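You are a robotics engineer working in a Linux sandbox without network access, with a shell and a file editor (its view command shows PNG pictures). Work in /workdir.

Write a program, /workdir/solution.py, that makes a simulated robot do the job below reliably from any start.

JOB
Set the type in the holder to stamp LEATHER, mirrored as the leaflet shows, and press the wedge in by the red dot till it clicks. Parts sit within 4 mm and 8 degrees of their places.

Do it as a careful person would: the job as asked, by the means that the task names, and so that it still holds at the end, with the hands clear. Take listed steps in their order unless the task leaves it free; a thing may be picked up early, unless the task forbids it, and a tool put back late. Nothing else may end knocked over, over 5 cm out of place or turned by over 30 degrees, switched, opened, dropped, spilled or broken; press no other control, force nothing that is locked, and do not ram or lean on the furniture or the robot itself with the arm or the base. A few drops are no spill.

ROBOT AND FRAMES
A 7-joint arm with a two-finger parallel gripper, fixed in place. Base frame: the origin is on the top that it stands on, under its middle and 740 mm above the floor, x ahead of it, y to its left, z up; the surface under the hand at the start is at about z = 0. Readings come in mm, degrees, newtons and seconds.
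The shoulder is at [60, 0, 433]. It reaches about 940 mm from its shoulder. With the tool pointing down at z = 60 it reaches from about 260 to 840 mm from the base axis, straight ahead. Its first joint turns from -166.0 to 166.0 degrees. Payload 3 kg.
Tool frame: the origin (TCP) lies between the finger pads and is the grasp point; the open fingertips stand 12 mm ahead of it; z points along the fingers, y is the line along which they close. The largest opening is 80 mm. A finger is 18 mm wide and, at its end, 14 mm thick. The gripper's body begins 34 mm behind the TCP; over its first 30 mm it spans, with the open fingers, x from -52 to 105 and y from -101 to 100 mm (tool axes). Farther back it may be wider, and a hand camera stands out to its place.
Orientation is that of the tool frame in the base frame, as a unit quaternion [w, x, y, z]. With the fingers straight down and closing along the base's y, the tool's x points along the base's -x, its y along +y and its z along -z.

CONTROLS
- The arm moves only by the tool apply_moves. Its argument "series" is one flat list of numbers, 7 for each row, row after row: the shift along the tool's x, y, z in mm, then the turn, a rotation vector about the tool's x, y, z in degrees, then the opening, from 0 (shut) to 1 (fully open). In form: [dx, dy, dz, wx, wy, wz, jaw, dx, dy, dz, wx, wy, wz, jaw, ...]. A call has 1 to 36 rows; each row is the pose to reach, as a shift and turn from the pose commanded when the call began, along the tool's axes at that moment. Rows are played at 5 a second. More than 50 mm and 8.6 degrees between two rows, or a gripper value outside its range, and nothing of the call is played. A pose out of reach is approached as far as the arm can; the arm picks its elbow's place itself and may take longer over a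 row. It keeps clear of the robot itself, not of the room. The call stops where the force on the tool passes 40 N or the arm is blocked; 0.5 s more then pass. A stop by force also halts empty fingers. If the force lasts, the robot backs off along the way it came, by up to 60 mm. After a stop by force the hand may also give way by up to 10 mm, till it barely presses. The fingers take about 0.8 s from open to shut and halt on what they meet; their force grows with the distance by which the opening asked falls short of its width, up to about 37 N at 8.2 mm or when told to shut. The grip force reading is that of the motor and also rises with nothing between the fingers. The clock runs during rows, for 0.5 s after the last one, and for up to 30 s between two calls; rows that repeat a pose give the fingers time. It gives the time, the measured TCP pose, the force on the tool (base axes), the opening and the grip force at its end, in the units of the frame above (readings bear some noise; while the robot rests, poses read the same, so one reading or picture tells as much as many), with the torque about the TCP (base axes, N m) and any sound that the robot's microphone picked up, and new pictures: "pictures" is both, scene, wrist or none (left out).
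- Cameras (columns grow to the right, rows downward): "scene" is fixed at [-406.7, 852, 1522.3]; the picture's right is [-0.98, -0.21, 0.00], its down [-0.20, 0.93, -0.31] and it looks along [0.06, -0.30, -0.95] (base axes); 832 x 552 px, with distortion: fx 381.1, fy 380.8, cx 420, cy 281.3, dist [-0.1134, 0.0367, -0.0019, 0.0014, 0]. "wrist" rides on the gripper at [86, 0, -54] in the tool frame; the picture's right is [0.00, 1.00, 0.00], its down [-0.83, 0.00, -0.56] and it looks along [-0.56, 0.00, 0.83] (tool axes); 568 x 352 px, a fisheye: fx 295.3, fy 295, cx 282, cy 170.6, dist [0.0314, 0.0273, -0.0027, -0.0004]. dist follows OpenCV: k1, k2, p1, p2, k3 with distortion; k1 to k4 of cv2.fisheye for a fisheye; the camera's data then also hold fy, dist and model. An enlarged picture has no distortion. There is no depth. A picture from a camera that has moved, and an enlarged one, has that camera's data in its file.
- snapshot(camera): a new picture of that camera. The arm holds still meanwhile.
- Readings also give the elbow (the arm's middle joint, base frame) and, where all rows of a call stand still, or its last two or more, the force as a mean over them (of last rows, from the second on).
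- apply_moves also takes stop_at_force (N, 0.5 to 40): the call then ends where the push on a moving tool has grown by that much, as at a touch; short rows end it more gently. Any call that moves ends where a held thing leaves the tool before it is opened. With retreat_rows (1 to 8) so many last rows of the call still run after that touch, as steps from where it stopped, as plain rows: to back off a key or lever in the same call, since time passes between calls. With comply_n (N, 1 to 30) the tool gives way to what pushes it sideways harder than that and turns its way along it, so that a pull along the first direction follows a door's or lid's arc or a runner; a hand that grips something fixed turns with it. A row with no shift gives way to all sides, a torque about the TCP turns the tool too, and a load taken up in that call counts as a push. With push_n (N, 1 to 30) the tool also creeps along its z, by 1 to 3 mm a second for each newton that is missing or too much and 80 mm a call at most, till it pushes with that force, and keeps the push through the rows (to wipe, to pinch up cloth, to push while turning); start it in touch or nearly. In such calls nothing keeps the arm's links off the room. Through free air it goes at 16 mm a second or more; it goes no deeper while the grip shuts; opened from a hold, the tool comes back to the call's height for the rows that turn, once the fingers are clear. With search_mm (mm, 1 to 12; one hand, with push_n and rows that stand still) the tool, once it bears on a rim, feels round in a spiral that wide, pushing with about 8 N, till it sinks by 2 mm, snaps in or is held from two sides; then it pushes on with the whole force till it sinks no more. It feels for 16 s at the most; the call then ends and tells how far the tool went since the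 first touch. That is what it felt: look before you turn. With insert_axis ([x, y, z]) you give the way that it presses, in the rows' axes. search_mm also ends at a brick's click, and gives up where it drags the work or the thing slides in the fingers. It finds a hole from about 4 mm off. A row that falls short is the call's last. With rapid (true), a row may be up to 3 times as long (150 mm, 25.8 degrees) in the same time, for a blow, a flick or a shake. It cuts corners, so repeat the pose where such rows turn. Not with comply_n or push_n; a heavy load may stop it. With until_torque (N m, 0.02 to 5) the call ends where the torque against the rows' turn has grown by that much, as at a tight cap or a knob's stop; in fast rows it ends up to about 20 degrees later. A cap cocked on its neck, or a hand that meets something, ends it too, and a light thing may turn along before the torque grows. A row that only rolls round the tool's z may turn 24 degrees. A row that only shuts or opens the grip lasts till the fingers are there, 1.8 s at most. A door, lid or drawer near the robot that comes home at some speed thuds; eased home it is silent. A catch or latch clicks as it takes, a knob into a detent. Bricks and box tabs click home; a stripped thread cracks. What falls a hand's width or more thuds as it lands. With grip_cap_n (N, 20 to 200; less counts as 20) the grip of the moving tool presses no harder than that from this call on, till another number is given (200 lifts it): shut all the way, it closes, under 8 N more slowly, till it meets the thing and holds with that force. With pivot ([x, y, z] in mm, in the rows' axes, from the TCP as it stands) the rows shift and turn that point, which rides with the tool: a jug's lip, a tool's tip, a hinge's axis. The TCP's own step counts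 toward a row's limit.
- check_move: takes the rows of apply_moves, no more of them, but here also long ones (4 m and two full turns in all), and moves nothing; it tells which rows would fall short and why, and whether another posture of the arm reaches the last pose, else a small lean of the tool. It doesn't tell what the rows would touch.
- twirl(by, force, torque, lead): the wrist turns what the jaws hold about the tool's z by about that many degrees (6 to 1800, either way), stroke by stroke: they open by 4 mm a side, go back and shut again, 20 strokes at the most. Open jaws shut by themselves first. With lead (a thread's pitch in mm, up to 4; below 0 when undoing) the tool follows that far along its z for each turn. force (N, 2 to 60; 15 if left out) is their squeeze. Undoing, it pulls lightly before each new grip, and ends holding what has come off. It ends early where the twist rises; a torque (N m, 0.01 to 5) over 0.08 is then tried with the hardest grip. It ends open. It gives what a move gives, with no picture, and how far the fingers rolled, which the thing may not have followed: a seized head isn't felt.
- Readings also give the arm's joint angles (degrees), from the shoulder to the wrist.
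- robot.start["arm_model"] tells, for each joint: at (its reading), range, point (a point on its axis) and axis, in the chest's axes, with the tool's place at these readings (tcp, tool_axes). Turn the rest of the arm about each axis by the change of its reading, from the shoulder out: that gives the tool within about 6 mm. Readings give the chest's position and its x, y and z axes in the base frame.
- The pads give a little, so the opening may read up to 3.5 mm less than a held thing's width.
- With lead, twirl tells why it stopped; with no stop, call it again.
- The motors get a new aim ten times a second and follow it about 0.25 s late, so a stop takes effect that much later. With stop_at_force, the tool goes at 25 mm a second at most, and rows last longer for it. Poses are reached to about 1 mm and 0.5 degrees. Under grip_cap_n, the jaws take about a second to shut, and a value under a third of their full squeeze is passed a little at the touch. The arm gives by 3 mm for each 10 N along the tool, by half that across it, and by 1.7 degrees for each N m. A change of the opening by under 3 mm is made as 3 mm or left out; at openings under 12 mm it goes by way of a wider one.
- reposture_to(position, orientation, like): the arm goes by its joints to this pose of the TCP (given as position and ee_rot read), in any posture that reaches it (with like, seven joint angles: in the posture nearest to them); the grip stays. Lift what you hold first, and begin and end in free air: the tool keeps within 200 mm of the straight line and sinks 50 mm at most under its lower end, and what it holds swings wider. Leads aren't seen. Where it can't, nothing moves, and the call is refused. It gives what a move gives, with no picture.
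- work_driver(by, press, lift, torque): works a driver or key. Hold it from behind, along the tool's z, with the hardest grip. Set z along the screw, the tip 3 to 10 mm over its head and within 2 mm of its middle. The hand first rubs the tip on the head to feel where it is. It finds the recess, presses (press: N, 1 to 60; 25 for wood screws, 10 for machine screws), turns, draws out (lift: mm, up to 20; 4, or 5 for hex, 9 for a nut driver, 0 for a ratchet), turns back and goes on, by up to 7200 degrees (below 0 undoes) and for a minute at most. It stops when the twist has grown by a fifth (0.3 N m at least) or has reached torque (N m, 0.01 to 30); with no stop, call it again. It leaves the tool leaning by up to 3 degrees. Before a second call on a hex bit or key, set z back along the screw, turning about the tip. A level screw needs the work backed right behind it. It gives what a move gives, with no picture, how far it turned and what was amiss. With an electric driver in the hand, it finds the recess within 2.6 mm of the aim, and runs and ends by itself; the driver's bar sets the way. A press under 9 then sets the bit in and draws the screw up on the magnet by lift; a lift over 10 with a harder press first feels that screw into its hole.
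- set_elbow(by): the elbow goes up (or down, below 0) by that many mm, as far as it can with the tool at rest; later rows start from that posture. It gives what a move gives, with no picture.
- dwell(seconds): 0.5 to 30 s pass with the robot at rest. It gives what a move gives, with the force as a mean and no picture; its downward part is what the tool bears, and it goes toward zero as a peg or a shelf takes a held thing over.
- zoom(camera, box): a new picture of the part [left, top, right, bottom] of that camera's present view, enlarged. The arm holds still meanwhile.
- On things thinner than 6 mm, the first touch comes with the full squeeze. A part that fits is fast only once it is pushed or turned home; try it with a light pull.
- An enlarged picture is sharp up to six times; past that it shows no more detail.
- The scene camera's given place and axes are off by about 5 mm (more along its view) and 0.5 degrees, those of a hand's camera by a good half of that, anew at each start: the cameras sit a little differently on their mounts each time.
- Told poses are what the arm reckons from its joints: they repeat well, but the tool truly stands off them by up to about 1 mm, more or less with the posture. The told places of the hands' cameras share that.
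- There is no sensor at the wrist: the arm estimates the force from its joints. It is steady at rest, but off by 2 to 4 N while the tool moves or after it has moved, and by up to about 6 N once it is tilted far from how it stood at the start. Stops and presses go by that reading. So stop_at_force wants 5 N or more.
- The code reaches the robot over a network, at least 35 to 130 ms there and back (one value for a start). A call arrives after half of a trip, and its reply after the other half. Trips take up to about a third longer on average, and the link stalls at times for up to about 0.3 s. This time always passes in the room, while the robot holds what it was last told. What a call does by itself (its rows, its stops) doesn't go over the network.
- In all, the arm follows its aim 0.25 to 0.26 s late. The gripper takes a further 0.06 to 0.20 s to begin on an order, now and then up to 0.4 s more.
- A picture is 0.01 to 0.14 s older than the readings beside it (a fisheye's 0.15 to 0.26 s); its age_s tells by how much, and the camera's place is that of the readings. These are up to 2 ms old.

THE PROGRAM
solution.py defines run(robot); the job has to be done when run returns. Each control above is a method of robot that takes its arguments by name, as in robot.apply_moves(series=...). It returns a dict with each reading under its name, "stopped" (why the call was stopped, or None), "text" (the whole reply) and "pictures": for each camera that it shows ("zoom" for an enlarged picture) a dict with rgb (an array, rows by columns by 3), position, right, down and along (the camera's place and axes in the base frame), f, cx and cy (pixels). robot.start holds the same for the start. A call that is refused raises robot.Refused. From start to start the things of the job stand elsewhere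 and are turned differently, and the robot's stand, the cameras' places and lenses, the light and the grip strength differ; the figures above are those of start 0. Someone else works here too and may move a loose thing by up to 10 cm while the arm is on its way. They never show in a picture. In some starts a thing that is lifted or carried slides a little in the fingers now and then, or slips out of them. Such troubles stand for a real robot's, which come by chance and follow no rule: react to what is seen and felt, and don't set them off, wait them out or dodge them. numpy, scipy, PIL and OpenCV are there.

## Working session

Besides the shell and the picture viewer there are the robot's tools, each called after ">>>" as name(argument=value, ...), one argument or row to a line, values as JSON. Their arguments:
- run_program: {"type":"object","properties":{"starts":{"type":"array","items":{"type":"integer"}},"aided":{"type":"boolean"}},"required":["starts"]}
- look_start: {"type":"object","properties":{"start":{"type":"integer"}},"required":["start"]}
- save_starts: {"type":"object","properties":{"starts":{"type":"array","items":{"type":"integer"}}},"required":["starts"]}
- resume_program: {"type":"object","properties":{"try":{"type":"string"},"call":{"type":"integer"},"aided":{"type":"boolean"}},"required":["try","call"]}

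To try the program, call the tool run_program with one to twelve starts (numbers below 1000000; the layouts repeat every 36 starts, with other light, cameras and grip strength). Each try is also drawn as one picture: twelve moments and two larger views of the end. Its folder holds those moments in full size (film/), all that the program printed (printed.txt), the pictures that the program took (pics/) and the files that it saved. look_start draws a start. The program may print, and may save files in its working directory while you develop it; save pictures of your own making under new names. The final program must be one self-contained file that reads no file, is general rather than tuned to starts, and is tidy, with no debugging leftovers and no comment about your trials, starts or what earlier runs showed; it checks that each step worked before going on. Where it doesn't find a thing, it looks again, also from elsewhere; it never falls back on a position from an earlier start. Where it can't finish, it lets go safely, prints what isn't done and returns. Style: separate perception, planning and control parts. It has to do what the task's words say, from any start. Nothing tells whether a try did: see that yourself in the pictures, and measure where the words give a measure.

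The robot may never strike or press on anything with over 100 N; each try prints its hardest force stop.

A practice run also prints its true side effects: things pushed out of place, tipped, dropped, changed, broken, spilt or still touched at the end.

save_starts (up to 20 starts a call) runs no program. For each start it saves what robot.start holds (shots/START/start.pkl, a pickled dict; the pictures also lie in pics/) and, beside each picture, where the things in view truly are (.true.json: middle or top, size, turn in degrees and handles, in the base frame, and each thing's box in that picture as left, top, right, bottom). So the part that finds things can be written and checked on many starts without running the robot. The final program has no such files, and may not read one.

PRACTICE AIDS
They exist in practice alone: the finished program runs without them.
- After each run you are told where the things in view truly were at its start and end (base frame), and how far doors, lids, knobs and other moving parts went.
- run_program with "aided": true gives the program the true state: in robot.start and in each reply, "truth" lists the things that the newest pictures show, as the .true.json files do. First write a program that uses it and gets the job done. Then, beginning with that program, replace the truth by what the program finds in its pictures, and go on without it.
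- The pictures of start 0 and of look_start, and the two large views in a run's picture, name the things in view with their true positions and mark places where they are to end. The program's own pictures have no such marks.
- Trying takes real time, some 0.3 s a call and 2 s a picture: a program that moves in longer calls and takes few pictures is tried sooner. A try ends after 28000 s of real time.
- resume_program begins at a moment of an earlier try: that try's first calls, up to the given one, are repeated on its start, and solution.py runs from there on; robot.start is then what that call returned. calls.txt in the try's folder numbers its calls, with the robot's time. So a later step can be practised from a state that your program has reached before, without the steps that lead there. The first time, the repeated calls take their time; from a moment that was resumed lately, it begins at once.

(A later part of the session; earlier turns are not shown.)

>>> run_program(
  starts=[195,196,197,198,199,200,201,202,203,204,205,206],
)

```text
start 195: the program ran to its end; ended at 1284 s after 494 calls; force stops 0; side effects: none; picture: runs/046_start195/film.png
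truly, at the start (base frame, mm): letter l type middle [240.0, -144.0, 12.0], turned 94.0 degrees; letter e type middle [300.0, -63.0, 12.0], turned -17.0 degrees; letter a type middle [654.0, -168.0, 12.0], turned 178.0 degrees; letter t type middle [314.0, -104.0, 12.0], turned 140.0 degrees; letter h type middle [840.0, -265.0, 12.0], turned 86.0 degrees; letter e type middle [609.0, -211.0, 12.0], turned -105.0 degrees; letter r type middle [169.0, -273.0, 12.0], turned -49.0 degrees; locking wedge middle [642.0, 28.0, 8.0], turned 119.0 degrees; letter f type middle [225.0, -175.0, 12.0], turned -3.0 degrees; stamp leaflet middle [392.0, 102.0, 133.0], turned -1.0 degrees; letter p type middle [655.0, -105.0, 12.0], turned 5.0 degrees; letter k type middle [725.0, -175.0, 12.0], turned -6.0 degrees
truly, at the end (base frame, mm): letter l type middle [240.0, -144.0, 12.0], turned 94.0 degrees; letter e type middle [300.0, -63.0, 12.0], turned -17.0 degrees; letter t type middle [314.0, -104.0, 12.0], turned 140.0 degrees; letter r type middle [169.0, -273.0, 12.0], turned -49.0 degrees; letter f type middle [225.0, -175.0, 12.0], turned -3.0 degrees; stamp leaflet middle [392.0, 102.0, 133.0], turned -1.0 degrees
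y to the L is no longer free.
Trying again: the way to the L is no longer free.
Trying again: the way to the L is no longer free.
Trying again: the way to the L is no longer free.
Trying again: the way to the L is no longer free.
Trying again: the way to the L is no longer free.
Trying again: the way to the L is no longer free.
Trying again: the way to the L is no longer free.
Trying again: the way to the L is no longer free.
Trying again: the way to the L is no longer free.
Trying again: the way to the L is no longer free.
Trying again: the way to the L is no longer free.
Trying again: the way to the L is no longer free.
Trying again: the way to the L is no longer free.
Trying again: the way to the L is no longer free.
Trying again: the way to the L is no longer free.
Trying again: the way to the L is no longer free.
Trying again: the way to the L is no longer free.
Trying again: the way to the L is no longer free.
Trying again: the way to the L is no longer free.
Trying again: the way to the L is no longer free.
Trying again: the way to the L is no longer free.
Trying again: the way to the L is no longer free.
Trying again: the way to the L is no longer free.
Trying again: the way to the L is no longer free.
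Trying again: the way to the L is no longer free.
Trying again: the way to the L is no longer free.
Trying again: the way to the L is no longer free.
Trying again: the way to the L is no longer free.
Trying again: the way to the L is no longer free.
Trying again: the way to the L is no longer free.
Trying again: the way to the L is no longer free.
Trying again: the way to the L is no longer free.
Trying again: the way to the L is no longer free.
Trying again: the way to the L is no longer free.
Trying again: the way to the L is no longer free.
Trying again: the way to the L is no longer free.
Trying again: the way to the L is no longer free.
Trying again: the way to the L is no longer free.
Trying again: the way to the L is no longer free.
Trying again: the way to the L is no longer free.
Trying again: the way to the L is no longer free.
Trying again: the way to the L is no longer free.
Trying again: the way to the L is no longer free.
Trying again: the way to the L is no longer free.
Trying again: the way to the L is no longer free.
Trying again: the way to the L is no longer free.
Not finished: there were too many setbacks. Left to do: set the L, set the E, set the A, set the T, set the H, set the E, set the R, set the wedge, press the wedge home.

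start 196: the program ran to its end; ended at 448 s after 319 calls; force stops 0; side effects: none; picture: runs/046_start196/film.png
truly, at the start (base frame, mm): letter l type middle [24.0, 371.0, 12.0], turned 18.0 degrees; letter e type middle [188.0, 284.0, 12.0], turned -18.0 degrees; letter a type middle [626.0, 249.0, 12.0], turned 146.0 degrees; letter t type middle [158.0, 144.0, 12.0], turned 103.0 degrees; letter h type middle [745.0, 234.0, 12.0], turned 60.0 degrees; letter e type middle [486.0, 190.0, 12.0], turned -65.0 degrees; letter r type middle [6.0, 306.0, 12.0], turned 119.0 degrees; locking wedge middle [697.0, 232.0, 8.0], turned -12.0 degrees; letter k type middle [575.0, 175.0, 12.0], turned -6.0 degrees; letter p type middle [505.0, 245.0, 12.0], turned 5.0 degrees
truly, at the end (base frame, mm): letter l type middle [378.0, 195.0, 36.0], turned 0.0 degrees; letter e type middle [365.0, 195.0, 36.0], turned 0.0 degrees; letter a type middle [350.0, 195.0, 36.0], turned 0.0 degrees; letter t type middle [335.0, 195.0, 36.0], turned 0.0 degrees; letter h type middle [320.0, 195.0, 36.0], turned 0.0 degrees; letter e type middle [305.0, 195.0, 36.0], turned 0.0 degrees; letter r type middle [291.0, 195.0, 36.0], turned 0.0 degrees; locking wedge middle [274.0, 195.0, 35.0], turned 1.0 degrees; letter p type middle [505.0, 245.0, 12.0], turned 5.0 degrees; stamp leaflet middle [305.0, 461.0, 133.0], turned 6.0 degrees; letter k type middle [575.0, 175.0, 12.0], turned -6.0 degrees
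Trying again: the E was not gripped as planned.
Done: the line is set for LEATHER, mirrored, and the wedge has clicked.

start 197: the program ran to its end; ended at 788 s after 526 calls; force stops 0; side effects: none; picture: runs/046_start197/film.png
truly, at the start (base frame, mm): letter l type middle [369.0, 1.0, 12.0], turned -154.0 degrees; letter e type middle [511.0, 26.0, 12.0], turned 174.0 degrees; letter a type middle [642.0, -223.0, 12.0], turned 49.0 degrees; letter t type middle [433.0, 28.0, 12.0], turned -94.0 degrees; letter h type middle [650.0, -461.0, 12.0], turned -141.0 degrees; letter e type middle [554.0, -335.0, 12.0], turned -125.0 degrees; letter r type middle [277.0, 133.0, 12.0], turned -122.0 degrees; locking wedge middle [705.0, -507.0, 8.0], turned 17.0 degrees; letter p type middle [672.0, -254.0, 12.0], turned -40.0 degrees; letter k type middle [672.0, -353.0, 12.0], turned -51.0 degrees; letter f type middle [318.0, 0.0, 12.0], turned -48.0 degrees; stamp leaflet middle [723.0, 64.0, 133.0], turned -41.0 degrees
truly, at the end (base frame, mm): letter l type middle [547.0, -200.0, 36.0], turned -45.0 degrees; letter e type middle [495.0, -148.0, 36.0], turned -45.0 degrees; letter a type middle [527.0, -180.0, 36.0], turned -45.0 degrees; letter t type middle [516.0, -170.0, 36.0], turned -45.0 degrees; letter h type middle [505.0, -159.0, 36.0], turned -45.0 degrees; letter e type middle [538.0, -191.0, 36.0], turned -45.0 degrees; letter r type middle [485.0, -138.0, 36.0], turned -45.0 degrees; locking wedge middle [473.0, -126.0, 35.0], turned -45.0 degrees; letter p type middle [672.0, -254.0, 12.0], turned -40.0 degrees; stamp leaflet middle [723.0, 64.0, 133.0], turned -41.0 degrees; letter f type middle [318.0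, 0.0, 12.0], turned -48.0 degrees; letter k type middle [672.0, -353.0, 12.0], turned -51.0 degrees
Trying again: the part slipped out of the fingers.
Trying again: the part slipped out of the fingers.
Trying again: the part slipped out of the fingers.
Trying again: the part slipped out of the fingers.
Trying again: the part slipped out of the fingers.
Done: the line is set for LEATHER, mirrored, and the wedge has clicked.

start 198: the program ran to its end; ended at 441 s after 293 calls; force stops 0; side effects: none; picture: runs/046_start198/film.png
truly, at the start (base frame, mm): letter l type middle [291.0, -196.0, 12.0], turned 124.0 degrees; letter e type middle [290.0, -320.0, 12.0], turned -135.0 degrees; letter a type middle [194.0, -624.0, 12.0], turned -110.0 degrees; letter t type middle [52.0, -427.0, 12.0], turned 140.0 degrees; letter h type middle [207.0, -667.0, 12.0], turned -114.0 degrees; letter e type middle [25.0, -621.0, 12.0], turned 150.0 degrees; letter r type middle [226.0, -160.0, 12.0], turned 167.0 degrees; locking wedge middle [232.0, -810.0, 8.0], turned -117.0 degrees; stamp leaflet middle [522.0, -399.0, 133.0], turned -95.0 degrees; letter f type middle [225.0, -225.0, 12.0], turned -93.0 degrees
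truly, at the end (base frame, mm): letter l type middle [245.0, -528.0, 36.0], turned -90.0 degrees; letter e type middle [245.0, -515.0, 36.0], turned -90.0 degrees; letter a type middle [245.0, -500.0, 36.0], turned -90.0 degrees; letter t type middle [245.0, -485.0, 36.0], turned -90.0 degrees; letter h type middle [245.0, -470.0, 36.0], turned -90.0 degrees; letter e type middle [245.0, -455.0, 36.0], turned -90.0 degrees; letter r type middle [245.0, -441.0, 36.0], turned -90.0 degrees; locking wedge middle [245.0, -424.0, 35.0], turned -90.0 degrees; letter p type middle [295.0, -655.0, 12.0], turned -85.0 degrees; stamp leaflet middle [522.0, -399.0, 133.0], turned -95.0 degrees; letter f type middle [225.0, -225.0, 12.0], turned -93.0 degrees; letter k type middle [225.0, -725.0, 12.0], turned -96.0 degrees
Trying again: the A was not gripped as planned.
Trying again: the E does not lie as it did.
Done: the line is set for LEATHER, mirrored, and the wedge has clicked.

start 199: the program ran to its end; ended at 596 s after 392 calls; force stops 0; side effects: none; picture: runs/046_start199/film.png
truly, at the start (base frame, mm): letter l type middle [317.0, -258.0, 12.0], turned 35.0 degrees; letter e type middle [219.0, -244.0, 12.0], turned 42.0 degrees; letter a type middle [263.0, -647.0, 12.0], turned -164.0 degrees; letter t type middle [122.0, -306.0, 12.0], turned 85.0 degrees; letter h type middle [202.0, -753.0, 12.0], turned -22.0 degrees; letter e type middle [68.0, -471.0, 12.0], turned 130.0 degrees; letter r type middle [297.0, -159.0, 12.0], turned 148.0 degrees; locking wedge middle [134.0, -792.0, 8.0], turned -118.0 degrees; stamp leaflet middle [487.0, -431.0, 133.0], turned -101.0 degrees; letter f type middle [225.0, -175.0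, 12.0], turned -93.0 degrees
truly, at the end (base frame, mm): letter l type middle [245.0, -478.0, 36.0], turned -90.0 degrees; letter e type middle [245.0, -465.0, 36.0], turned -90.0 degrees; letter a type middle [245.0, -450.0, 36.0], turned -90.0 degrees; letter t type middle [245.0, -435.0, 36.0], turned -90.0 degrees; letter h type middle [245.0, -420.0, 36.0], turned -90.0 degrees; letter e type middle [245.0, -405.0, 36.0], turned -90.0 degrees; letter r type middle [245.0, -391.0, 36.0], turned -90.0 degrees; locking wedge middle [245.0, -374.0, 35.0], turned -89.0 degrees; stamp leaflet middle [487.0, -431.0, 133.0], turned -101.0 degrees; letter p type middle [295.0, -605.0, 12.0], turned -85.0 degrees; letter f type middle [225.0, -175.0, 12.0], turned -93.0 degrees; letter k type middle [225.0, -675.0, 12.0], turned -96.0 degrees
Trying again: the part slipped out of the fingers.
Trying again: the part slipped out of the fingers.
Trying again: the part slipped out of the fingers.
Trying again: the part slipped out of the fingers.
Done: the line is set for LEATHER, mirrored, and the wedge has clicked.

start 200: the program ran to its end; ended at 519 s after 373 calls; force stops 0; side effects: none; picture: runs/046_start200/film.png
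truly, at the start (base frame, mm): letter l type middle [328.0, -89.0, 12.0], turned -76.0 degrees; letter e type middle [337.0, -15.0, 12.0], turned -58.0 degrees; letter a type middle [690.0, -86.0, 12.0], turned -44.0 degrees; letter t type middle [279.0, -228.0, 12.0], turned -9.0 degrees; letter h type middle [717.0, -302.0, 12.0], turned 141.0 degrees; letter e type middle [652.0, -191.0, 12.0], turned -29.0 degrees; locking wedge middle [714.0, -224.0, 8.0], turned -6.0 degrees; letter p type middle [655.0, -105.0, 12.0], turned 5.0 degrees; letter f type middle [225.0, -175.0, 12.0], turned -3.0 degrees; letter k type middle [725.0, -175.0, 12.0], turned -6.0 degrees
truly, at the end (base frame, mm): letter l type middle [528.0, -155.0, 36.0], turned 0.0 degrees; letter e type middle [515.0, -155.0, 36.0], turned 0.0 degrees; letter a type middle [500.0, -155.0, 36.0], turned 0.0 degrees; letter t type middle [485.0, -155.0, 36.0], turned 0.0 degrees; letter h type middle [470.0, -155.0, 36.0], turned 180.0 degrees; letter e type middle [455.0, -155.0, 36.0], turned 0.0 degrees; letter r type middle [440.0, -155.0, 36.0], turned 0.0 degrees; locking wedge middle [424.0, -155.0, 35.0], turned 0.0 degrees; stamp leaflet middle [586.0, 83.0, 133.0], turned 2.0 degrees; letter k type middle [725.0, -175.0, 12.0], turned -6.0 degrees; letter f type middle [225.0, -175.0, 12.0], turned -3.0 degrees
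Trying again: the part slipped out of the fingers.
Trying again: the part slipped out of the fingers.
Done: the line is set for LEATHER, mirrored, and the wedge has clicked.

start 201: the program ran to its end; ended at 402 s after 271 calls; force stops 0; side effects: none; picture: runs/046_start201/film.png
truly, at the start (base frame, mm): letter l type middle [151.0, -278.0, 12.0], turned -125.0 degrees; letter e type middle [194.0, -264.0, 12.0], turned -117.0 degrees; letter a type middle [526.0, -394.0, 12.0], turned -120.0 degrees; letter t type middle [139.0, -408.0, 12.0], turned 180.0 degrees; letter h type middle [396.0, -651.0, 12.0], turned -108.0 degrees; letter e type middle [491.0, -414.0, 12.0], turned -156.0 degrees; letter r type middle [23.0, -193.0, 12.0], turned -46.0 degrees; locking wedge middle [524.0, -525.0, 8.0], turned 19.0 degrees; letter f type middle [106.0, -212.0, 12.0], turned -48.0 degrees
truly, at the end (base frame, mm): letter l type middle [335.0, -412.0, 36.0], turned -45.0 degrees; letter e type middle [283.0, -360.0, 36.0], turned -45.0 degrees; letter a type middle [315.0, -392.0, 36.0], turned -45.0 degrees; letter t type middle [304.0, -381.0, 36.0], turned -45.0 degrees; letter h type middle [294.0, -371.0, 36.0], turned -45.0 degrees; letter e type middle [326.0, -403.0, 36.0], turned -45.0 degrees; letter r type middle [273.0, -350.0, 36.0], turned -45.0 degrees; locking wedge middle [261.0, -338.0, 35.0], turned -45.0 degrees; letter p type middle [460.0, -467.0, 12.0], turned -40.0 degrees; stamp leaflet middle [464.0, -115.0, 133.0], turned -44.0 degrees; letter f type middle [106.0, -212.0, 12.0], turned -48.0 degrees; letter k type middle [460.0, -566.0, 12.0], turned -51.0 degrees
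Done: the line is set for LEATHER, mirrored, and the wedge has clicked.

start 202: the program ran to its end; ended at 629 s after 413 calls; force stops 0; side effects: none; picture: runs/046_start202/film.png
truly, at the start (base frame, mm): letter l type middle [324.0, 65.0, 12.0], turned -159.0 degrees; letter e type middle [493.0, 26.0, 12.0], turned -153.0 degrees; letter a type middle [636.0, -168.0, 12.0], turned -174.0 degrees; letter t type middle [366.0, -54.0, 12.0], turned 117.0 degrees; letter h type middle [713.0, -502.0, 12.0], turned 59.0 degrees; letter e type middle [527.0, -407.0, 12.0], turned -10.0 degrees; letter r type middle [259.0, 121.0, 12.0], turned -120.0 degrees; locking wedge middle [754.0, -365.0, 8.0], turned -59.0 degrees; letter k type middle [672.0, -353.0, 12.0], turned -51.0 degrees; letter p type middle [672.0, -254.0, 12.0], turned -40.0 degrees; letter f type middle [318.0, 0.0, 12.0], turned -48.0 degrees
truly, at the end (base frame, mm): letter l type middle [547.0, -200.0, 36.0], turned -45.0 degrees; letter e type middle [495.0, -149.0, 36.0], turned -45.0 degrees; letter a type middle [527.0, -180.0, 36.0], turned -45.0 degrees; letter t type middle [516.0, -169.0, 36.0], turned -45.0 degrees; letter h type middle [506.0, -159.0, 36.0], turned 135.0 degrees; letter e type middle [537.0, -191.0, 36.0], turned -45.0 degrees; letter r type middle [485.0, -139.0, 36.0], turned -45.0 degrees; locking wedge middle [473.0, -126.0, 35.0], turned -46.0 degrees; letter p type middle [672.0, -254.0, 12.0], turned -40.0 degrees; stamp leaflet middle [718.0, 34.0, 133.0], turned -44.0 degrees; letter f type middle [318.0, 0.0, 12.0], turned -48.0 degrees; letter k type middle [672.0, -353.0, 12.0], turned -51.0 degrees
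Trying again: the part slipped out of the fingers.
Trying again: the part slipped out of the fingers.
Trying again: the part slipped out of the fingers.
Done: the line is set for LEATHER, mirrored, and the wedge has clicked.

start 203: the program ran to its end; ended at 455 s after 307 calls; force stops 0; side effects: none; picture: runs/046_start203/film.png
truly, at the start (base frame, mm): letter l type middle [432.0, 60.0, 12.0], turned 52.0 degrees; letter e type middle [372.0, 40.0, 12.0], turned -49.0 degrees; letter a type middle [654.0, -343.0, 12.0], turned 79.0 degrees; letter t type middle [485.0, 11.0, 12.0], turned -64.0 degrees; letter h type middle [690.0, -432.0, 12.0], turned 83.0 degrees; letter e type middle [377.0, -242.0, 12.0], turned 76.0 degrees; letter r type middle [262.0, 128.0, 12.0], turned 73.0 degrees; locking wedge middle [671.0, -300.0, 8.0], turned 79.0 degrees; letter k type middle [601.0, -283.0, 12.0], turned -51.0 degrees; letter p type middle [601.0, -184.0, 12.0], turned -40.0 degrees
truly, at the end (base frame, mm): letter l type middle [476.0, -129.0, 36.0], turned -45.0 degrees; letter e type middle [467.0, -120.0, 36.0], turned -45.0 degrees; letter a type middle [456.0, -110.0, 36.0], turned -45.0 degrees; letter t type middle [445.0, -98.0, 36.0], turned -45.0 degrees; letter h type middle [434.0, -88.0, 36.0], turned 135.0 degrees; letter e type middle [424.0, -78.0, 36.0], turned -45.0 degrees; letter r type middle [414.0, -68.0, 36.0], turned -45.0 degrees; locking wedge middle [402.0, -56.0, 35.0], turned -45.0 degrees; letter p type middle [601.0, -184.0, 12.0], turned -40.0 degrees; stamp leaflet middle [679.0, 25.0, 133.0], turned -44.0 degrees; letter f type middle [247.0, 71.0, 12.0], turned -48.0 degrees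; letter k type middle [601.0, -283.0, 12.0], turned -51.0 degrees
Trying again: the part slipped out of the fingers.
Done: the line is set for LEATHER, mirrored, and the wedge has clicked.

start 204: the program ran to its end; ended at 685 s after 415 calls; force stops 0; side effects: none; picture: runs/046_start204/film.png
truly, at the start (base frame, mm): letter l type middle [293.0, -210.0, 12.0], turned -80.0 degrees; letter e type middle [264.0, -156.0, 12.0], turned -170.0 degrees; letter a type middle [260.0, -513.0, 12.0], turned -117.0 degrees; letter t type middle [142.0, -234.0, 12.0], turned 103.0 degrees; letter h type middle [226.0, -709.0, 12.0], turned -159.0 degrees; letter e type middle [33.0, -504.0, 12.0], turned 61.0 degrees; letter r type middle [270.0, -95.0, 12.0], turned 58.0 degrees; locking wedge middle [340.0, -621.0, 8.0], turned 147.0 degrees; stamp leaflet middle [506.0, -434.0, 133.0], turned -91.0 degrees; letter f type middle [175.0, -125.0, 12.0], turned -93.0 degrees
truly, at the end (base frame, mm): letter l type middle [195.0, -428.0, 36.0], turned -90.0 degrees; letter e type middle [195.0, -355.0, 36.0], turned -90.0 degrees; letter a type middle [195.0, -400.0, 36.0], turned -90.0 degrees; letter t type middle [195.0, -385.0, 36.0], turned -90.0 degrees; letter h type middle [195.0, -370.0, 36.0], turned -90.0 degrees; letter e type middle [195.0, -415.0, 36.0], turned -90.0 degrees; letter r type middle [195.0, -341.0, 36.0], turned -90.0 degrees; locking wedge middle [195.0, -324.0, 35.0], turned -90.0 degrees; letter p type middle [245.0, -555.0, 12.0], turned -85.0 degrees; letter k type middle [175.0, -625.0, 12.0], turned -96.0 degrees; letter f type middle [175.0, -125.0, 12.0], turned -93.0 degrees; stamp leaflet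 middle [506.0, -434.0, 133.0], turned -91.0 degrees
Trying again: the E was not gripped as planned.
Trying again: the part slipped out of the fingers.
Trying again: the part slipped out of the fingers.
Trying again: the part slipped out of the fingers.
Done: the line is set for LEATHER, mirrored, and the wedge has clicked.

start 205: the program ran to its end; ended at 513 s after 347 calls; force stops 1, the hardest at 40 N; side effects: none; picture: runs/046_start205/film.png
truly, at the start (base frame, mm): letter l type middle [448.0, 171.0, 12.0], turned 37.0 degrees; letter e type middle [284.0, 77.0, 12.0], turned -20.0 degrees; letter a type middle [212.0, -386.0, 12.0], turned 10.0 degrees; letter t type middle [331.0, -4.0, 12.0], turned 11.0 degrees; letter r type middle [191.0, 282.0, 12.0], turned 22.0 degrees; locking wedge middle [229.0, -456.0, 8.0], turned 23.0 degrees; stamp leaflet middle [514.0, -129.0, 133.0], turned -92.0 degrees; letter f type middle [225.0, 175.0, 12.0], turned -93.0 degrees
truly, at the end (base frame, mm): letter l type middle [245.0, -128.0, 36.0], turned -90.0 degrees; letter e type middle [245.0, -55.0, 36.0], turned -90.0 degrees; letter a type middle [245.0, -100.0, 36.0], turned -90.0 degrees; letter t type middle [245.0, -85.0, 36.0], turned -90.0 degrees; letter h type middle [245.0, -70.0, 36.0], turned -90.0 degrees; letter e type middle [245.0, -115.0, 36.0], turned -90.0 degrees; letter r type middle [245.0, -40.0, 36.0], turned -90.0 degrees; locking wedge middle [245.0, -24.0, 35.0], turned -90.0 degrees; letter p type middle [295.0, -255.0, 12.0], turned -85.0 degrees; stamp leaflet middle [514.0, -129.0, 133.0], turned -92.0 degrees; letter k type middle [225.0, -325.0, 12.0], turned -96.0 degrees;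 letter f type middle [225.0, 175.0, 12.0], turned -93.0 degrees
Done: the line is set for LEATHER, mirrored, and the wedge has clicked.

start 206: the program ran to its end; ended at 603 s after 405 calls; force stops 0; side effects: none; picture: runs/046_start206/film.png
truly, at the start (base frame, mm): letter l type middle [356.0, 227.0, 12.0], turned 29.0 degrees; letter e type middle [481.0, 67.0, 12.0], turned -167.0 degrees; letter a type middle [516.0, -286.0, 12.0], turned 128.0 degrees; letter t type middle [191.0, 57.0, 12.0], turned -19.0 degrees; letter h type middle [694.0, -294.0, 12.0], turned 105.0 degrees; letter e type middle [461.0, -143.0, 12.0], turned -87.0 degrees; letter r type middle [252.0, 280.0, 12.0], turned -31.0 degrees; locking wedge middle [584.0, -313.0, 8.0], turned 2.0 degrees; stamp leaflet middle [599.0, 193.0, 133.0], turned -48.0 degrees; letter p type middle [530.0, -113.0, 12.0], turned -40.0 degrees; letter k type middle [530.0, -212.0, 12.0], turned -51.0 degrees; letter f type middle [177.0, 141.0, 12.0], turned -48.0 degrees
truly, at the end (base frame, mm): letter l type middle [406.0, -58.0, 36.0], turned -45.0 degrees; letter e type middle [396.0, -49.0, 36.0], turned -45.0 degrees; letter a type middle [386.0, -39.0, 36.0], turned -45.0 degrees; letter t type middle [374.0, -28.0, 36.0], turned -45.0 degrees; letter h type middle [364.0, -17.0, 36.0], turned 135.0 degrees; letter e type middle [354.0, -7.0, 36.0], turned -45.0 degrees; letter r type middle [343.0, 3.0, 36.0], turned -45.0 degrees; locking wedge middle [331.0, 15.0, 35.0], turned -45.0 degrees; letter p type middle [530.0, -113.0, 12.0], turned -40.0 degrees; letter f type middle [177.0, 141.0, 12.0], turned -48.0 degrees; stamp leaflet middle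 [599.0, 193.0, 133.0], turned -48.0 degrees; letter k type middle [530.0, -212.0, 12.0], turned -51.0 degrees
Trying again: the part slipped out of the fingers.
Trying again: the wedge did not go into the channel.
Done: the line is set for LEATHER, mirrored, and the wedge has clicked.
```

```bash
cd /workdir; cat src/21_plan.py; sed -n 60,90p runs/046_start195/calls.txt; sort runs/046_start195/printed.txt | uniq -c
```

```text
class Boxes:
    """A set of boxes, each given by a frame, two corners in it, and a distance to keep from it."""

    FAR = 25.0

    def __init__(self, boxes):
        frames, low, high, self.margins = (np.array(column, float) for column in zip(*boxes))
        self.axes = frames[:, :3, :3]
        self.centres = frames[:, :3, 3] + np.einsum("mab,mb->ma", self.axes, (low + high) / 2)
        self.halves = np.abs(high - low) / 2

    def distances(self, points):
        local = np.einsum("mba,...mb->...ma", self.axes, points[..., None, :] - self.centres)
        return np.linalg.norm(np.maximum(np.abs(local) - self.halves, 0), axis=-1) - self.margins

    def clearance(self, others, frames):
        """The room that is left to other boxes when they are put at each of the frames."""
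        centres = np.einsum("nab,hb->nha", frames[:, :3, :3], others.centres) + frames[:, None, :3, 3]
        near = self.distances(centres) - np.linalg.norm(others.halves, axis=1)[:, None] < self.FAR
        frame, other, own = np.nonzero(near)
        first = (frames[frame, :3, :3] @ others.axes[other]).transpose(0, 2, 1)
        second = self.axes[own].transpose(0, 2, 1)
        lines = np.concatenate([first, second, np.cross(first[:, :, None], second[:, None]).reshape(-1, 9, 3)], 1)
        lines /= np.linalg.norm(lines, axis=2, keepdims=True) + 1e-6
        gaps = (np.abs(lines @ (centres[frame, other] - self.centres[own])[:, :, None])
                - np.abs(lines @ first.transpose(0, 2, 1)) @ others.halves[other][:, :, None]
                - np.abs(lines @ second.transpose(0, 2, 1)) @ self.halves[own][:, :, None])
        room = np.full(len(frames), self.FAR)
        np.minimum.at(room, frame, gaps.max(axis=1)[:, 0] - self.margins[own])
        return room


def hand_shape(opening, load=None):
    """The hand, with the part that it holds, in the tool frame."""
    tool, inner = np.eye(4), opening / 2
    boxes = [(tool, (-32, -101, -100), (32, 101, -34), 0), (tool, (-36, -98, -145), (52, 98, -100), 0),
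             (tool, (-52, -25, -90), (-32, 25, -44), 0), (HAND_CAMERA, (-10, -15, -26), (10, 15, 0), 0),
             (tool, (30, -8, -122), (100, 8, -70), 0)]
    for side in (-1, 1):
        boxes += [(tool, (-FINGER_HALF, side * inner, -10),
                   (FINGER_HALF, side * (inner + FINGER_THICKNESS), FINGER_TIP), 0),
                  (tool, (-11, side * inner, -34), (11, side * (inner + 26), -10), 0)]
    if load is not None:
        boxes.append((load.pose, *load.bounds, 0))
    return Boxes(boxes)


def tall_things(bench, margin=WIDE_BERTH):
    """The boxes of the robot's own stand and, once it is found, of the leaflet."""
    boxes = [(np.eye(4), (60, 0, 100), (60, 0, 480), 94.0), (np.eye(4), *STAND, 2.0)]
    if bench.leaflet is not None:
        boxes += [(bench.leaflet @ BOARD, (-BOARD_HALF, 0, -100), (BOARD_HALF, BOARD_LENGTH, 0), margin),
                  (bench.leaflet, (-BOARD_HALF, 150, 0), (BOARD_HALF, LEAFLET_DEPTH, 265), margin)]
    return boxes


def surroundings(bench, without=(), floor=0.0):
    """All that the hand has to keep clear of. Until the leaflet is found, that is all below its top."""
    floor = floor if bench.leaflet is not None else 285
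    boxes = [(np.eye(4), (-2000, -2000, -500), (2000, 2000, floor), 2.0), *tall_things(bench, bench.berth)]
    if bench.leaflet is None:
        return Boxes(boxes)
    boxes += [(bench.holder, (*np.negative(PLATE_HALF), 0), (*PLATE_HALF, PLATE_TOP), 2.0),
              (bench.holder, (*np.negative(RAIL_HALF), 0), (*RAIL_HALF, RAIL_TOP), 0.5)]
    boxes += [(part.pose, *part.bounds, 1.5) for part in bench.loose + bench.line if part not in without]
    return Boxes(boxes + walls(bench))


def in_sight(view, point, bench, tool, opening):
    """Whether the hand camera has a free and steep enough sight of a place."""
    way = point - view.eye
    distance = np.linalg.norm(way)
    if not view.covers(view.project(point), 18 * view.focal[0] / distance) or -way[2] < 0.53 * distance:
        return False
    ray = view.eye + np.arange(40, distance, 4)[:, None] * way / distance
    return (Boxes(tall_things(bench)).distances(ray).min() > -7
            and hand_shape(opening).distances(carry(inverse(tool), ray)).min() > 1500 / distance)


def walls(bench):
    """Walls that shut in the space which the pictures have shown to be free."""
    local = inverse(bench.holder)
    known = np.r_[carry(local, bench.table_points)[:, :2] + np.array([[[-140]], [[140]]]),
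                  carry(local, [(60, 0, 0)] * len(bench.table_points))[:, :2] + np.array([[[-170]], [[170]]])]
    low, high = known.min((0, 1)), known.max((0, 1))
    back = carry(local @ bench.leaflet, [(x, LEAFLET_DEPTH + 30, 0) for x in (-BOARD_HALF, BOARD_HALF)])[:, 1]
    low[1], high[1] = (low[1], back.max()) if back[0] > 0 else (back.min(), high[1])
    far = 2000
    return [(bench.holder, corner, opposite, 0.0) for corner, opposite in (
        ((-far, -far, 0), (low[0], far, far)), ((high[0], -far, 0), (far, far, far)),
        ((-far, -far, 0), (far, low[1], far)), ((-far, high[1], 0), (far, far, far)))]


def shortest_way(stops, is_free, most_legs=600):
    """A short row of stops from the first to the second with all its legs free, or None.

    Legs are tested only when a row needs them; stops with blocked legs are used less and less.
    """
    lengths = 40 + np.linalg.norm(stops[:, None] - stops, axis=2)
    verdicts = {}
    while len(verdicts) < most_legs:
        totals, nexts = dijkstra(lengths, indices=1, return_predecessors=True)
        if totals[0] == np.inf:
            break
        row = [0]
        while row[-1] != 1:
            row.append(nexts[row[-1]])
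        for leg in zip(row, row[1:]):
            if leg not in verdicts:
                verdicts[leg] = is_free(*stops[list(leg)])
            if not verdicts[leg]:
                lengths[leg] = lengths[leg[::-1]] = np.inf
                lengths[list(leg)] += 15
                lengths[:, list(leg)] += 15
                break
        else:
            return stops[row]
    return None


@dataclass(eq=False)
class Visit:
    """A tool pose, the pose from which a straight way leads to it, and the arm's posture there."""
    pose: np.ndarray
    entry: np.ndarray
    joints: np.ndarray
    cost: float


@dataclass(eq=False)
class Grasp:
    """How the hand holds a part (the tool in the part's frame), and which of its axes is to end upward.

    Where the hand has to come askew, approach is the tool's pose before the pads turn the part square.
    """
    hold: np.ndarray
    width: float
    cost: float
    next_up: np.ndarray
    approach: np.ndarray = None

    def __post_init__(self):
        self.approach = self.hold if self.approach is None else self.approach


@dataclass(eq=False)
class Transfer:
    """One carry of a part: into the line, or to another place or side on the table."""
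    grasp: Grasp
    opening: float
    pick: Visit
    put: Visit
    into_line: bool
    cost: float


class Planner:
    """Chooses grasps, places, viewpoints and ways that the arm can reach without touching anything."""

    LINE_GRIP = 22.5
    TILTS = (0, 10, -10, 20, -20, 30, -28, -35, 42, 49, 55)
    TILT_RANGE = (-35, 55)
    PLAYS = ((10, 0.0), (6, 0.7))  # how much wider than the part the fingers open, and the cost of that
    REST_YAWS = range(0, 360, 20)
    EXTRA_CARRY = 3.0
    WAY_ROOM = 12.0

    def __init__(self, chain, bench):
        self.chain, self.bench = chain, bench
        self.failed, self.pardons, self.chance = [], 4, np.random.default_rng(0)

    def pardon(self):
        """Let the poses that have failed be used again, a few times at most; tell whether that changes anything."""
        if not self.failed or not self.pardons:
            return False
        self.failed, self.pardons = [], self.pardons - 1
        return True

    def _arm_room(self, joints, around):
        room = around.distances(self.chain.balls(joints)) - self.chain.ball_radii[:, None]
        room[:, self.chain.ball_links < 3, 1] = Boxes.FAR
        return np.minimum(room.min((1, 2)), Boxes.FAR)

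    def visits(self, poses, entries, opening, without=()):
        """For each pose the easiest visit by the straight way from its entry, or None."""
        poses, entries = np.array(poses).reshape(-1, 4, 4), np.array(entries).reshape(-1, 4, 4)
        around, visits = surroundings(self.bench, without), [None] * len(poses)
        openings, room = np.broadcast_to(opening, len(poses)), np.full(len(poses), Boxes.FAR)
        for width in np.unique(openings):
            for share in (0.0, 0.15, 0.35, 0.6, 1.0):
                live = np.flatnonzero((openings == width) & (room > 0))
                between = poses[live] + share * (entries[live] - poses[live])
                room[live] = np.minimum(room[live], around.clearance(hand_shape(width), between) - 5 * share)
        for failed in self.failed:
            room[(np.abs(poses - failed)[:, :3] < (0.03, 0.03, 0.03, 6.0)).all((1, 2))] = 0
        for forearm_roll in (0, 70, -70, 130, -130):
            live = np.array([index for index in np.flatnonzero(room > 0) if visits[index] is None], int)
            if not len(live):
                break
            inner, reached = self.chain.solve(poses[live], self.chain.seeds(poses[live], forearm_roll))
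            live, inner = live[reached], inner[reached]
            if not len(live):
                continue
            outer, reached = self.chain.solve(entries[live], inner)
            arm_room = np.minimum(self._arm_room(inner, around), self._arm_room(outer, around) - 5)
            slack = np.minimum(np.minimum(inner, outer) - self.chain.low, self.chain.high - np.maximum(inner, outer))
            cost = (np.abs(outer[:, 2]) / 60 + np.abs(outer[:, 4]) / 120 + np.maximum(0, 1 - slack.min(1) / 6)
                    + 1.5 * np.maximum(0, 1 - room[live] / 3) + np.maximum(0, 1 - arm_room / 20)
                    + np.maximum(0, 1 - inner[:, 3] / 35) + np.maximum(0, -inner[:, 1] - 30) / 10)
            for k in np.flatnonzero(reached & (arm_room > 0) & (np.abs(outer - inner).max(1) < 40)):
                visits[live[k]] = Visit(poses[live[k]], entries[live[k]], outer[k], cost[k])
        return visits

    @staticmethod
    def entry_over(tool):
        """The pose from which the hand comes down on a part, and sees it well."""
        return shift(z=20) @ tool @ shift(z=-45)

    def viewpoint(self, target, joints, yaws, tilts=(0,), distances=(150,), opening=FULL_OPENING):
        """The easiest pose with the camera aimed at the target; earlier choices are preferred."""
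        choices = list(itertools.product(enumerate(yaws), enumerate(tilts), enumerate(distances)))
        poses = [tool_pose(target, yaw, tilt) @ shift(*-carry(HAND_CAMERA, (0, 0, distance)))
                 for (_, yaw), (_, tilt), (_, distance) in choices]
        ranked = [(visit.cost + sum(rank for rank, _ in choice) + np.abs(visit.joints - joints).max() / 200, visit)
                  for choice, visit in zip(choices, self.visits(poses, poses, opening)) if visit]
        return min(ranked, key=lambda pair: pair[0], default=(0, None))[1]

    def route(self, joints, visit, opening, load=None):
        """Postures that lead by free ways from these joints to the visit's, or None."""
        hand, around = hand_shape(opening, load), surroundings(self.bench, floor=FACE_HEIGHT)
        ends = np.array([joints, visit.joints])

        def survey(postures):
            tools = self.chain.tools(postures)
            return tools[:, :3, 3], np.c_[around.clearance(hand, tools), self._arm_room(postures, around)]

        end_places, end_rooms = survey(ends)

        def roomy(postures):
            """Which postures keep well clear; near the two ends they may be as tight as those are."""
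            places, rooms = survey(postures)
            allowed = end_rooms + np.linalg.norm(places[:, None] - end_places, axis=2)[..., None] / 10 - 1
            return (rooms >= np.minimum(self.WAY_ROOM, allowed.min(1))).all(1)

        def is_free(first, second):
            way = np.linspace(first, second, int(np.abs(second - first).max() / 1.5) + 3)
            return roomy(way[::7]).all() and roomy(way).all()

        for count in (0, 100, 400):
            stopovers = self._stopovers(ends, count) if count else ends[:0]
            stops = shortest_way(np.r_[ends, stopovers[roomy(stopovers)]] if count else ends, is_free)
            if stops is not None:
                return [stop for leg in zip(stops, stops[1:]) for stop in self._split(*leg)][:-1]
        return None

    def _stopovers(self, ends, count):
        """Postures scattered over the two ends of a way and over the stretch between them."""
        seeds = ends[0] + np.clip(self.chance.uniform(-1, 2, (count, 1)), 0, 1) * (ends[1] - ends[0])
        rises = 20 + 330 * self.chance.random((count, 1)) ** 2
        targets = self.chain.tools(seeds)
        targets[:, :3, 3] += rises * (UP + self.chance.normal(0, 0.45, (count, 3)) * (1, 1, 0))
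        postures, reached = self.chain.solve(targets, seeds, rounds=15)
        return postures[reached]

    def _split(self, first, second):
        """The way by the joints, cut where the tool would stray far from the straight line or sink."""
        places = self.chain.tools(np.linspace(first, second, 9))[:, :3, 3]
        stray = np.linalg.norm(places - np.linspace(places[0], places[-1], 9), axis=1).max()
        if stray < 120 and places[:, 2].min() > places[[0, -1], 2].min() - 35:
            return [second]
        return self._split(first, (first + second) / 2) + self._split((first + second) / 2, second)

    def line_grasps(self, part):
        """Grasps from above by the faces that lie against the rails, with the pads clear of the neighbour."""
        inset = 3.0 if part.name == WEDGE else 0.5  # the wedge has no room to come down short of its place
        holds = [tool_pose((part.width / 2 - FINGER_HALF - inset, 0, self.LINE_GRIP), yaw) for yaw in (0, 180)]
        if part.name in ("H", WEDGE):
            holds += [turn("z", 180) @ hold for hold in holds]
        return [Grasp(hold, DEPTH, 0.0, UP) for hold in holds]

    def table_grasps(self, part, next_ups):
        """Grasps with which the part can be set on the table with one of these axes of its own upward."""
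        up, centre = part.up, np.array([0, 0, part.size[2] / 2])
        grasps = []
        for next_up, across, tilt in itertools.product(next_ups, AXES, self.TILTS):
            if across @ up or across @ next_up:
                continue
            hold = pose(np.c_[np.cross(up, across), across, -up], centre) @ turn("y", tilt)
            next_tilt = np.degrees(np.arctan2(hold[:3, 0] @ next_up, -hold[:3, 2] @ next_up))
            lean = abs(next_tilt - np.clip(next_tilt, *self.TILT_RANGE))
            for axis, angle in ((up, tilt), (next_up, next_tilt)):
                height = (hold[:3, 3] - centre) @ axis + np.abs(axis) @ part.size / 2
                hold[:3, 3] += axis * max(0, np.interp(angle, (-35, 0, 45, 55), (18.5, 16, 18.5, 20)) - height)
            if lean <= 8:
                grasps.append(Grasp(hold, np.abs(across) @ part.size, abs(tilt) / 25 + lean / 5, next_up))
        return grasps

    def _least_backs(self, part, aims, widths):
        """How far the tool has to stay back from each aim for its fingers to have room all the way they shut."""
        around, openings = surroundings(self.bench, [part]), self.opening_for(part, aims, self.PLAYS[-1][0])
        backs = np.full(len(aims), 24.0)
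        for step in (10, 5, 2.5, 1.25, 0.6):
            tools, free = aims.copy(), np.ones(len(aims), bool)
            tools[:, :3, 3] -= (backs - step)[:, None] * aims[:, :3, 2]
            for gaps in (widths, openings, np.ceil((widths + openings) / 4) * 2):
                for gap in np.unique(gaps):
                    live = free & (gaps == gap)
                    free[live] = around.clearance(hand_shape(gap), tools[live]) > 0.2
            backs[free] -= step
        return backs

    def tight_grasps(self, part):
        """Grasps for a part in a tight or odd place, the best first.

        They may be shallow or askew, or lie so far to one side that a finger sweeps the part to the middle.
        """
        choices = []
        for across in AXES[AXES @ part.up == 0]:
            line = part.pose[:3, :3] @ across
            lean = round(np.degrees(np.arcsin(line[2])))
            manners = [*itertools.product((0, 12, -12, 25, -25, 40, -40), {lean, 0, 11, -11}, [0]),
                       *itertools.product((0, 12, -12), [lean], (12, -12, 22, -22))]
            for (twist, roll, sweep), tilt, slide in itertools.product(
                    manners, (0, 10, -10, 20, -20, 36, -35, 50), (0, 4, -4, 8, -8)):
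                aim, square = (shift(*part.centre) @ turn("z", heading(line) - 90 + yaw) @ turn("x", angle)
                               @ turn("y", 180 + tilt) @ shift(slide) for yaw, angle in ((twist, roll), (0, lean)))
                cost = (abs(twist) + abs(roll - lean) + abs(sweep)) / 8 + abs(tilt) / 20 + abs(slide) / 5
                choices.append((aim @ shift(y=sweep), inverse(part.pose) @ square, np.abs(across) @ part.size, cost))
        aims, holds, widths, costs = map(np.array, zip(*choices))
        body = np.stack(np.meshgrid(*np.linspace(*part.bounds, 12).T), axis=-1).reshape(-1, 3)
        sides = ConvexHull(part.outline).equations
        body = body[(body @ sides[:, :3].T + sides[:, 3] < 0.01).all(1)]
        grasps = []
        for aim, hold, width, cost, back in zip(aims, holds, widths, costs, self._least_backs(part, aims, widths)):
            x, _, z = carry(inverse(hold), body).T
            bite = np.mean((np.abs(x) < FINGER_HALF) & (z + back < FINGER_TIP - 0.5))
            if bite > 0.06:
                grasps.append(Grasp(hold @ shift(z=-back), width, cost + 20 * max(0, 0.5 - bite), part.up,
                                    inverse(part.pose) @ aim @ shift(z=-back)))
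        return sorted(grasps, key=lambda grasp: grasp.cost)

    def line_visits(self, part, grasp, index):
        """The visits that put a part so held at its place; the hand rolls a little only where it must."""
        hold = turn("z", 180) @ grasp.hold if grasp.hold[0, 3] > 0 else grasp.hold
        rolls = range(-12, 13, 2)
        poses = [self.bench.holder @ shift(place_in_line(index), 0, CHANNEL_FLOOR + 4) @ turn("x", roll)
                 @ shift(z=abs(roll) * 0.4 - 4) @ hold for roll in rolls]
        visits = self.visits(poses, [each @ shift(z=-38) for each in poses], grasp.width + 8, [part, *self.bench.line])
        return [replace(visit, cost=visit.cost + abs(roll) / 2) for roll, visit in zip(rolls, visits) if visit]

    def press_visit(self):
        """The visit that sets the shut fingertips on the wedge, clear of the last letter.

        A hand that has to lean presses with its lower edge on the wedge's middle, so as not to cock it.
        """
        top = set_part(self.bench.holder, LINE.index(WEDGE)).pose @ shift(z=BODY_HEIGHT)
        poses, costs = [], []
        for roll, yaw in itertools.product(range(-24, 25, 4), range(0, 360, 90)):
            along, across = np.roll((FINGER_HALF, FINGER_THICKNESS), yaw // 90)
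            poses.append(top @ turn("x", roll) @ tool_pose((5 - along, np.sign(roll) * (across - 2), FINGER_TIP), yaw))
            costs.append(abs(roll) / 4 + along / 5)
        visits = self.visits(poses, [each @ shift(z=-38) for each in poses], 0.0, self.bench.line)
        ranked = [(visit.cost + cost, visit) for cost, visit in zip(costs, visits) if visit]
        return min(ranked, key=lambda pair: pair[0], default=(0, None))[1]

    def free_spots(self, near, without=(), count=7):
        """Roomy places on the known part of the table, each with a cost."""
        bench = self.bench
        spots = grid(bench.holder, 600, 400, 15).reshape(-1, 3)
        edges = ConvexHull(np.array(bench.table_points)[:, :2]).equations
        spots = spots[(spots[:, :2] @ edges[:, :2].T + edges[:, 2] < -5).all(1)]
        room = surroundings(bench, without).distances(spots + (0, 0, 12))[:, 1:].min(1)
        reach = np.linalg.norm(spots[:, :2] - self.chain.shoulder[:2], axis=1)
        detour = np.linalg.norm(spots - near, axis=1) + np.linalg.norm(spots - bench.holder[:3, 3], axis=1)
        cost = np.maximum(0, 90 - room) / 15 + np.maximum(0, np.abs(reach - 470) - 100) / 30 + detour / 300
        cost[room < 35] = np.inf
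        chosen = []
        while len(chosen) < count and cost.min() < np.inf:
            chosen.append((cost.min(), spots[cost.argmin()]))
            cost[np.linalg.norm(spots - chosen[-1][1], axis=1) < 70] = np.inf
        return [(each - chosen[0][0], spot) for each, spot in chosen]

    def rests(self, part, up):
        """Ways for the part to rest at free spots with this axis upward, each with a cost."""
        return [(cost, part.resting(up, *spot[:2], yaw))
                for cost, spot in self.free_spots(part.centre, [part]) for yaw in self.REST_YAWS]

    def table_visits(self, part, grasp, places):
        """The visits that set a part so held down as the places show it; it leans where the hand cannot."""
        poses = []
        for _, place in places:
            tool = place.pose @ grasp.hold
            tilt = np.degrees(np.arctan2(tool[2, 0], -tool[2, 2]))
            tool = tool @ turn("y", np.clip(tilt, *self.TILT_RANGE) - tilt)
            poses.append(shift(z=-part.moved(tool @ inverse(grasp.hold)).bottom) @ tool)
        visits = self.visits(poses, [self.entry_over(tool) for tool in poses], grasp.width + 10, [part])
        return [replace(visit, cost=visit.cost + cost) for (cost, _), visit in zip(places, visits) if visit]

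    @staticmethod
    def opening_for(part, tools, play):
        """How wide the fingers open to pass the part with this much play."""
        sideways = np.einsum("na,nka->nk", tools[:, :3, 1], part.corners - tools[:, None, :3, 3])
        return np.minimum(np.ceil(np.abs(sideways).max(1) - 0.01) * 2 + play, FULL_OPENING)

    def picks(self, placings, grasps, part):
        """For each placing of the part, the (grasp, opening, visit) that can be reached, the easiest first."""
        picks, around = [[] for _ in placings], surroundings(self.bench, [part])
        choices = []
        for grasp in grasps:
            poses = np.array([placing.pose for placing in placings]) @ grasp.approach
            for number in np.flatnonzero(around.clearance(hand_shape(grasp.width), poses) > 0):
                choices += [(number, grasp, self.opening_for(placings[0], poses[:1], play)[0], penalty, poses[number])
                            for play, penalty in self.PLAYS]
        poses = [each[-1] for each in choices]
        visits = self.visits(poses, [self.entry_over(tool) for tool in poses], [each[2] for each in choices], [part])
        for (number, grasp, opening, penalty, _), visit in zip(choices, visits):
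            if visit:
                picks[number].append((grasp, opening, replace(visit, cost=visit.cost + grasp.cost + penalty)))
        return [sorted(each, key=lambda pick: pick[2].cost) for each in picks]

    @staticmethod
    def _cheapest(picks, puts, into_line):
        transfers = (Transfer(grasp, opening, pick, put, into_line,
                              pick.cost + put.cost + np.abs(put.joints - pick.joints).max() / 100)
                     for grasp, opening, pick in picks for put in puts.get(grasp, []))
        return min(transfers, key=lambda transfer: transfer.cost, default=None)

    def _onward(self, part, goal):
        """The grasps that bring the part a step nearer to its goal, each with the visits that end the step."""
        if part.upright and isinstance(goal, int):
            return {grasp: self.line_visits(part, grasp, goal) for grasp in self.line_grasps(part)}
        if part.upright:
            places = [(np.hypot(x, y) / 10 + abs(yaw) / 10, part.moved(goal.pose @ flat_pose(x, y, yaw)))
                      for x, y, yaw in itertools.product((0, -15, 15), (0, -15, 15), (0, -12, 12))]
            return {grasp: self.table_visits(part, grasp, places) for grasp in self.table_grasps(part, [UP])}
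        next_ups = [UP] if part.up[2] >= 0 else AXES[AXES[:, 2] == 0]
        places = {tuple(up): self.rests(part, up) for up in next_ups}
        return {grasp: self.table_visits(part, grasp, places[tuple(grasp.next_up)])
                for grasp in self.table_grasps(part, next_ups)}

    def aside(self, part, places=None):
        """The cheapest carry of the part to a free spot, or to one of these places, with the same side upward."""
        places = self.rests(part, part.up) if places is None else places
        grasps = self.tight_grasps(part) if places else []
        for first in range(0, len(grasps), 80):
            picks = self.picks([part], grasps[first:first + 80], part)[0][:10]
            puts = {grasp: self.table_visits(part, grasp, places) for grasp in {pick[0] for pick in picks}}
            transfer = self._cheapest(picks, puts, False)
            if transfer:
                return transfer
        return None

    def transfer(self, part, goal):
        """The next carry of a part towards its goal: a place in the line, or a part to stand in for."""
        if part.doubtful:
            return self.aside(part)
        puts = {grasp: visits for grasp, visits in self._onward(part, goal).items() if visits}
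        direct = self._cheapest(self.picks([part], puts, part)[0], puts, part.upright and isinstance(goal, int))
        least = min((grasp.cost + visit.cost for grasp in puts for visit in puts[grasp]), default=0)
        if direct and direct.cost < least + self.EXTRA_CARRY:
            return direct
        places = self.rests(part, part.up)
        onward = [self._cheapest(picks, puts, False) for picks in self.picks([each for _, each in places], puts, part)]
        dead_ends = np.reshape([step is None for step in onward], (-1, len(self.REST_YAWS))).astype(int)
        risks = 1.5 * (np.roll(dead_ends, 1, axis=1) + np.roll(dead_ends, -1, axis=1)).ravel()
        detour = self.aside(part, [(cost + self.EXTRA_CARRY + step.cost + risk, place)
                                   for (cost, place), step, risk in zip(places, onward, risks)
                                   if step and max(gap_between(place.pose, part.pose)) > 18])
        return min(filter(None, (direct, detour)), key=lambda transfer: transfer.cost, default=None)

    def blockers(self, part, goal):
        """The part's near neighbours, the nearest first, if it could be carried without them."""
        near = sorted((other for other in self.bench.loose if 0 < apart(other, part) < 80),
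                      key=lambda other: apart(other, part))
        supposed = copy.copy(self)
        supposed.bench = replace(self.bench, loose=[other for other in self.bench.loose if other not in near])
        return near if near and supposed.transfer(part, goal) else []


60 108.1 s dwell
61 108.2 s snapshot
62 108.4 s zoom
63 113.5 s apply_moves
64 120.7 s reposture_to
65 121.8 s dwell
66 122.0 s snapshot
67 122.2 s zoom
68 127.1 s apply_moves
69 134.2 s reposture_to
70 135.4 s dwell
71 135.5 s snapshot
72 135.7 s zoom
73 139.9 s apply_moves
74 147.1 s reposture_to
75 148.3 s dwell
76 148.4 s snapshot
77 148.6 s zoom
78 153.7 s apply_moves
79 160.9 s reposture_to
80 162.0 s dwell
81 162.2 s snapshot
82 162.3 s zoom
83 167.6 s apply_moves
84 174.8 s reposture_to
85 175.9 s dwell
86 176.0 s snapshot
87 176.2 s zoom
88 181.2 s apply_moves
89 188.3 s reposture_to
90 189.5 s dwell
      1 Not finished: there were too many setbacks. Left to do: set the L, set the E, set the A, set the T, set the H, set the E, set the R, set the wedge, press the wedge home.
     90 Trying again: the way to the L is no longer free.
```

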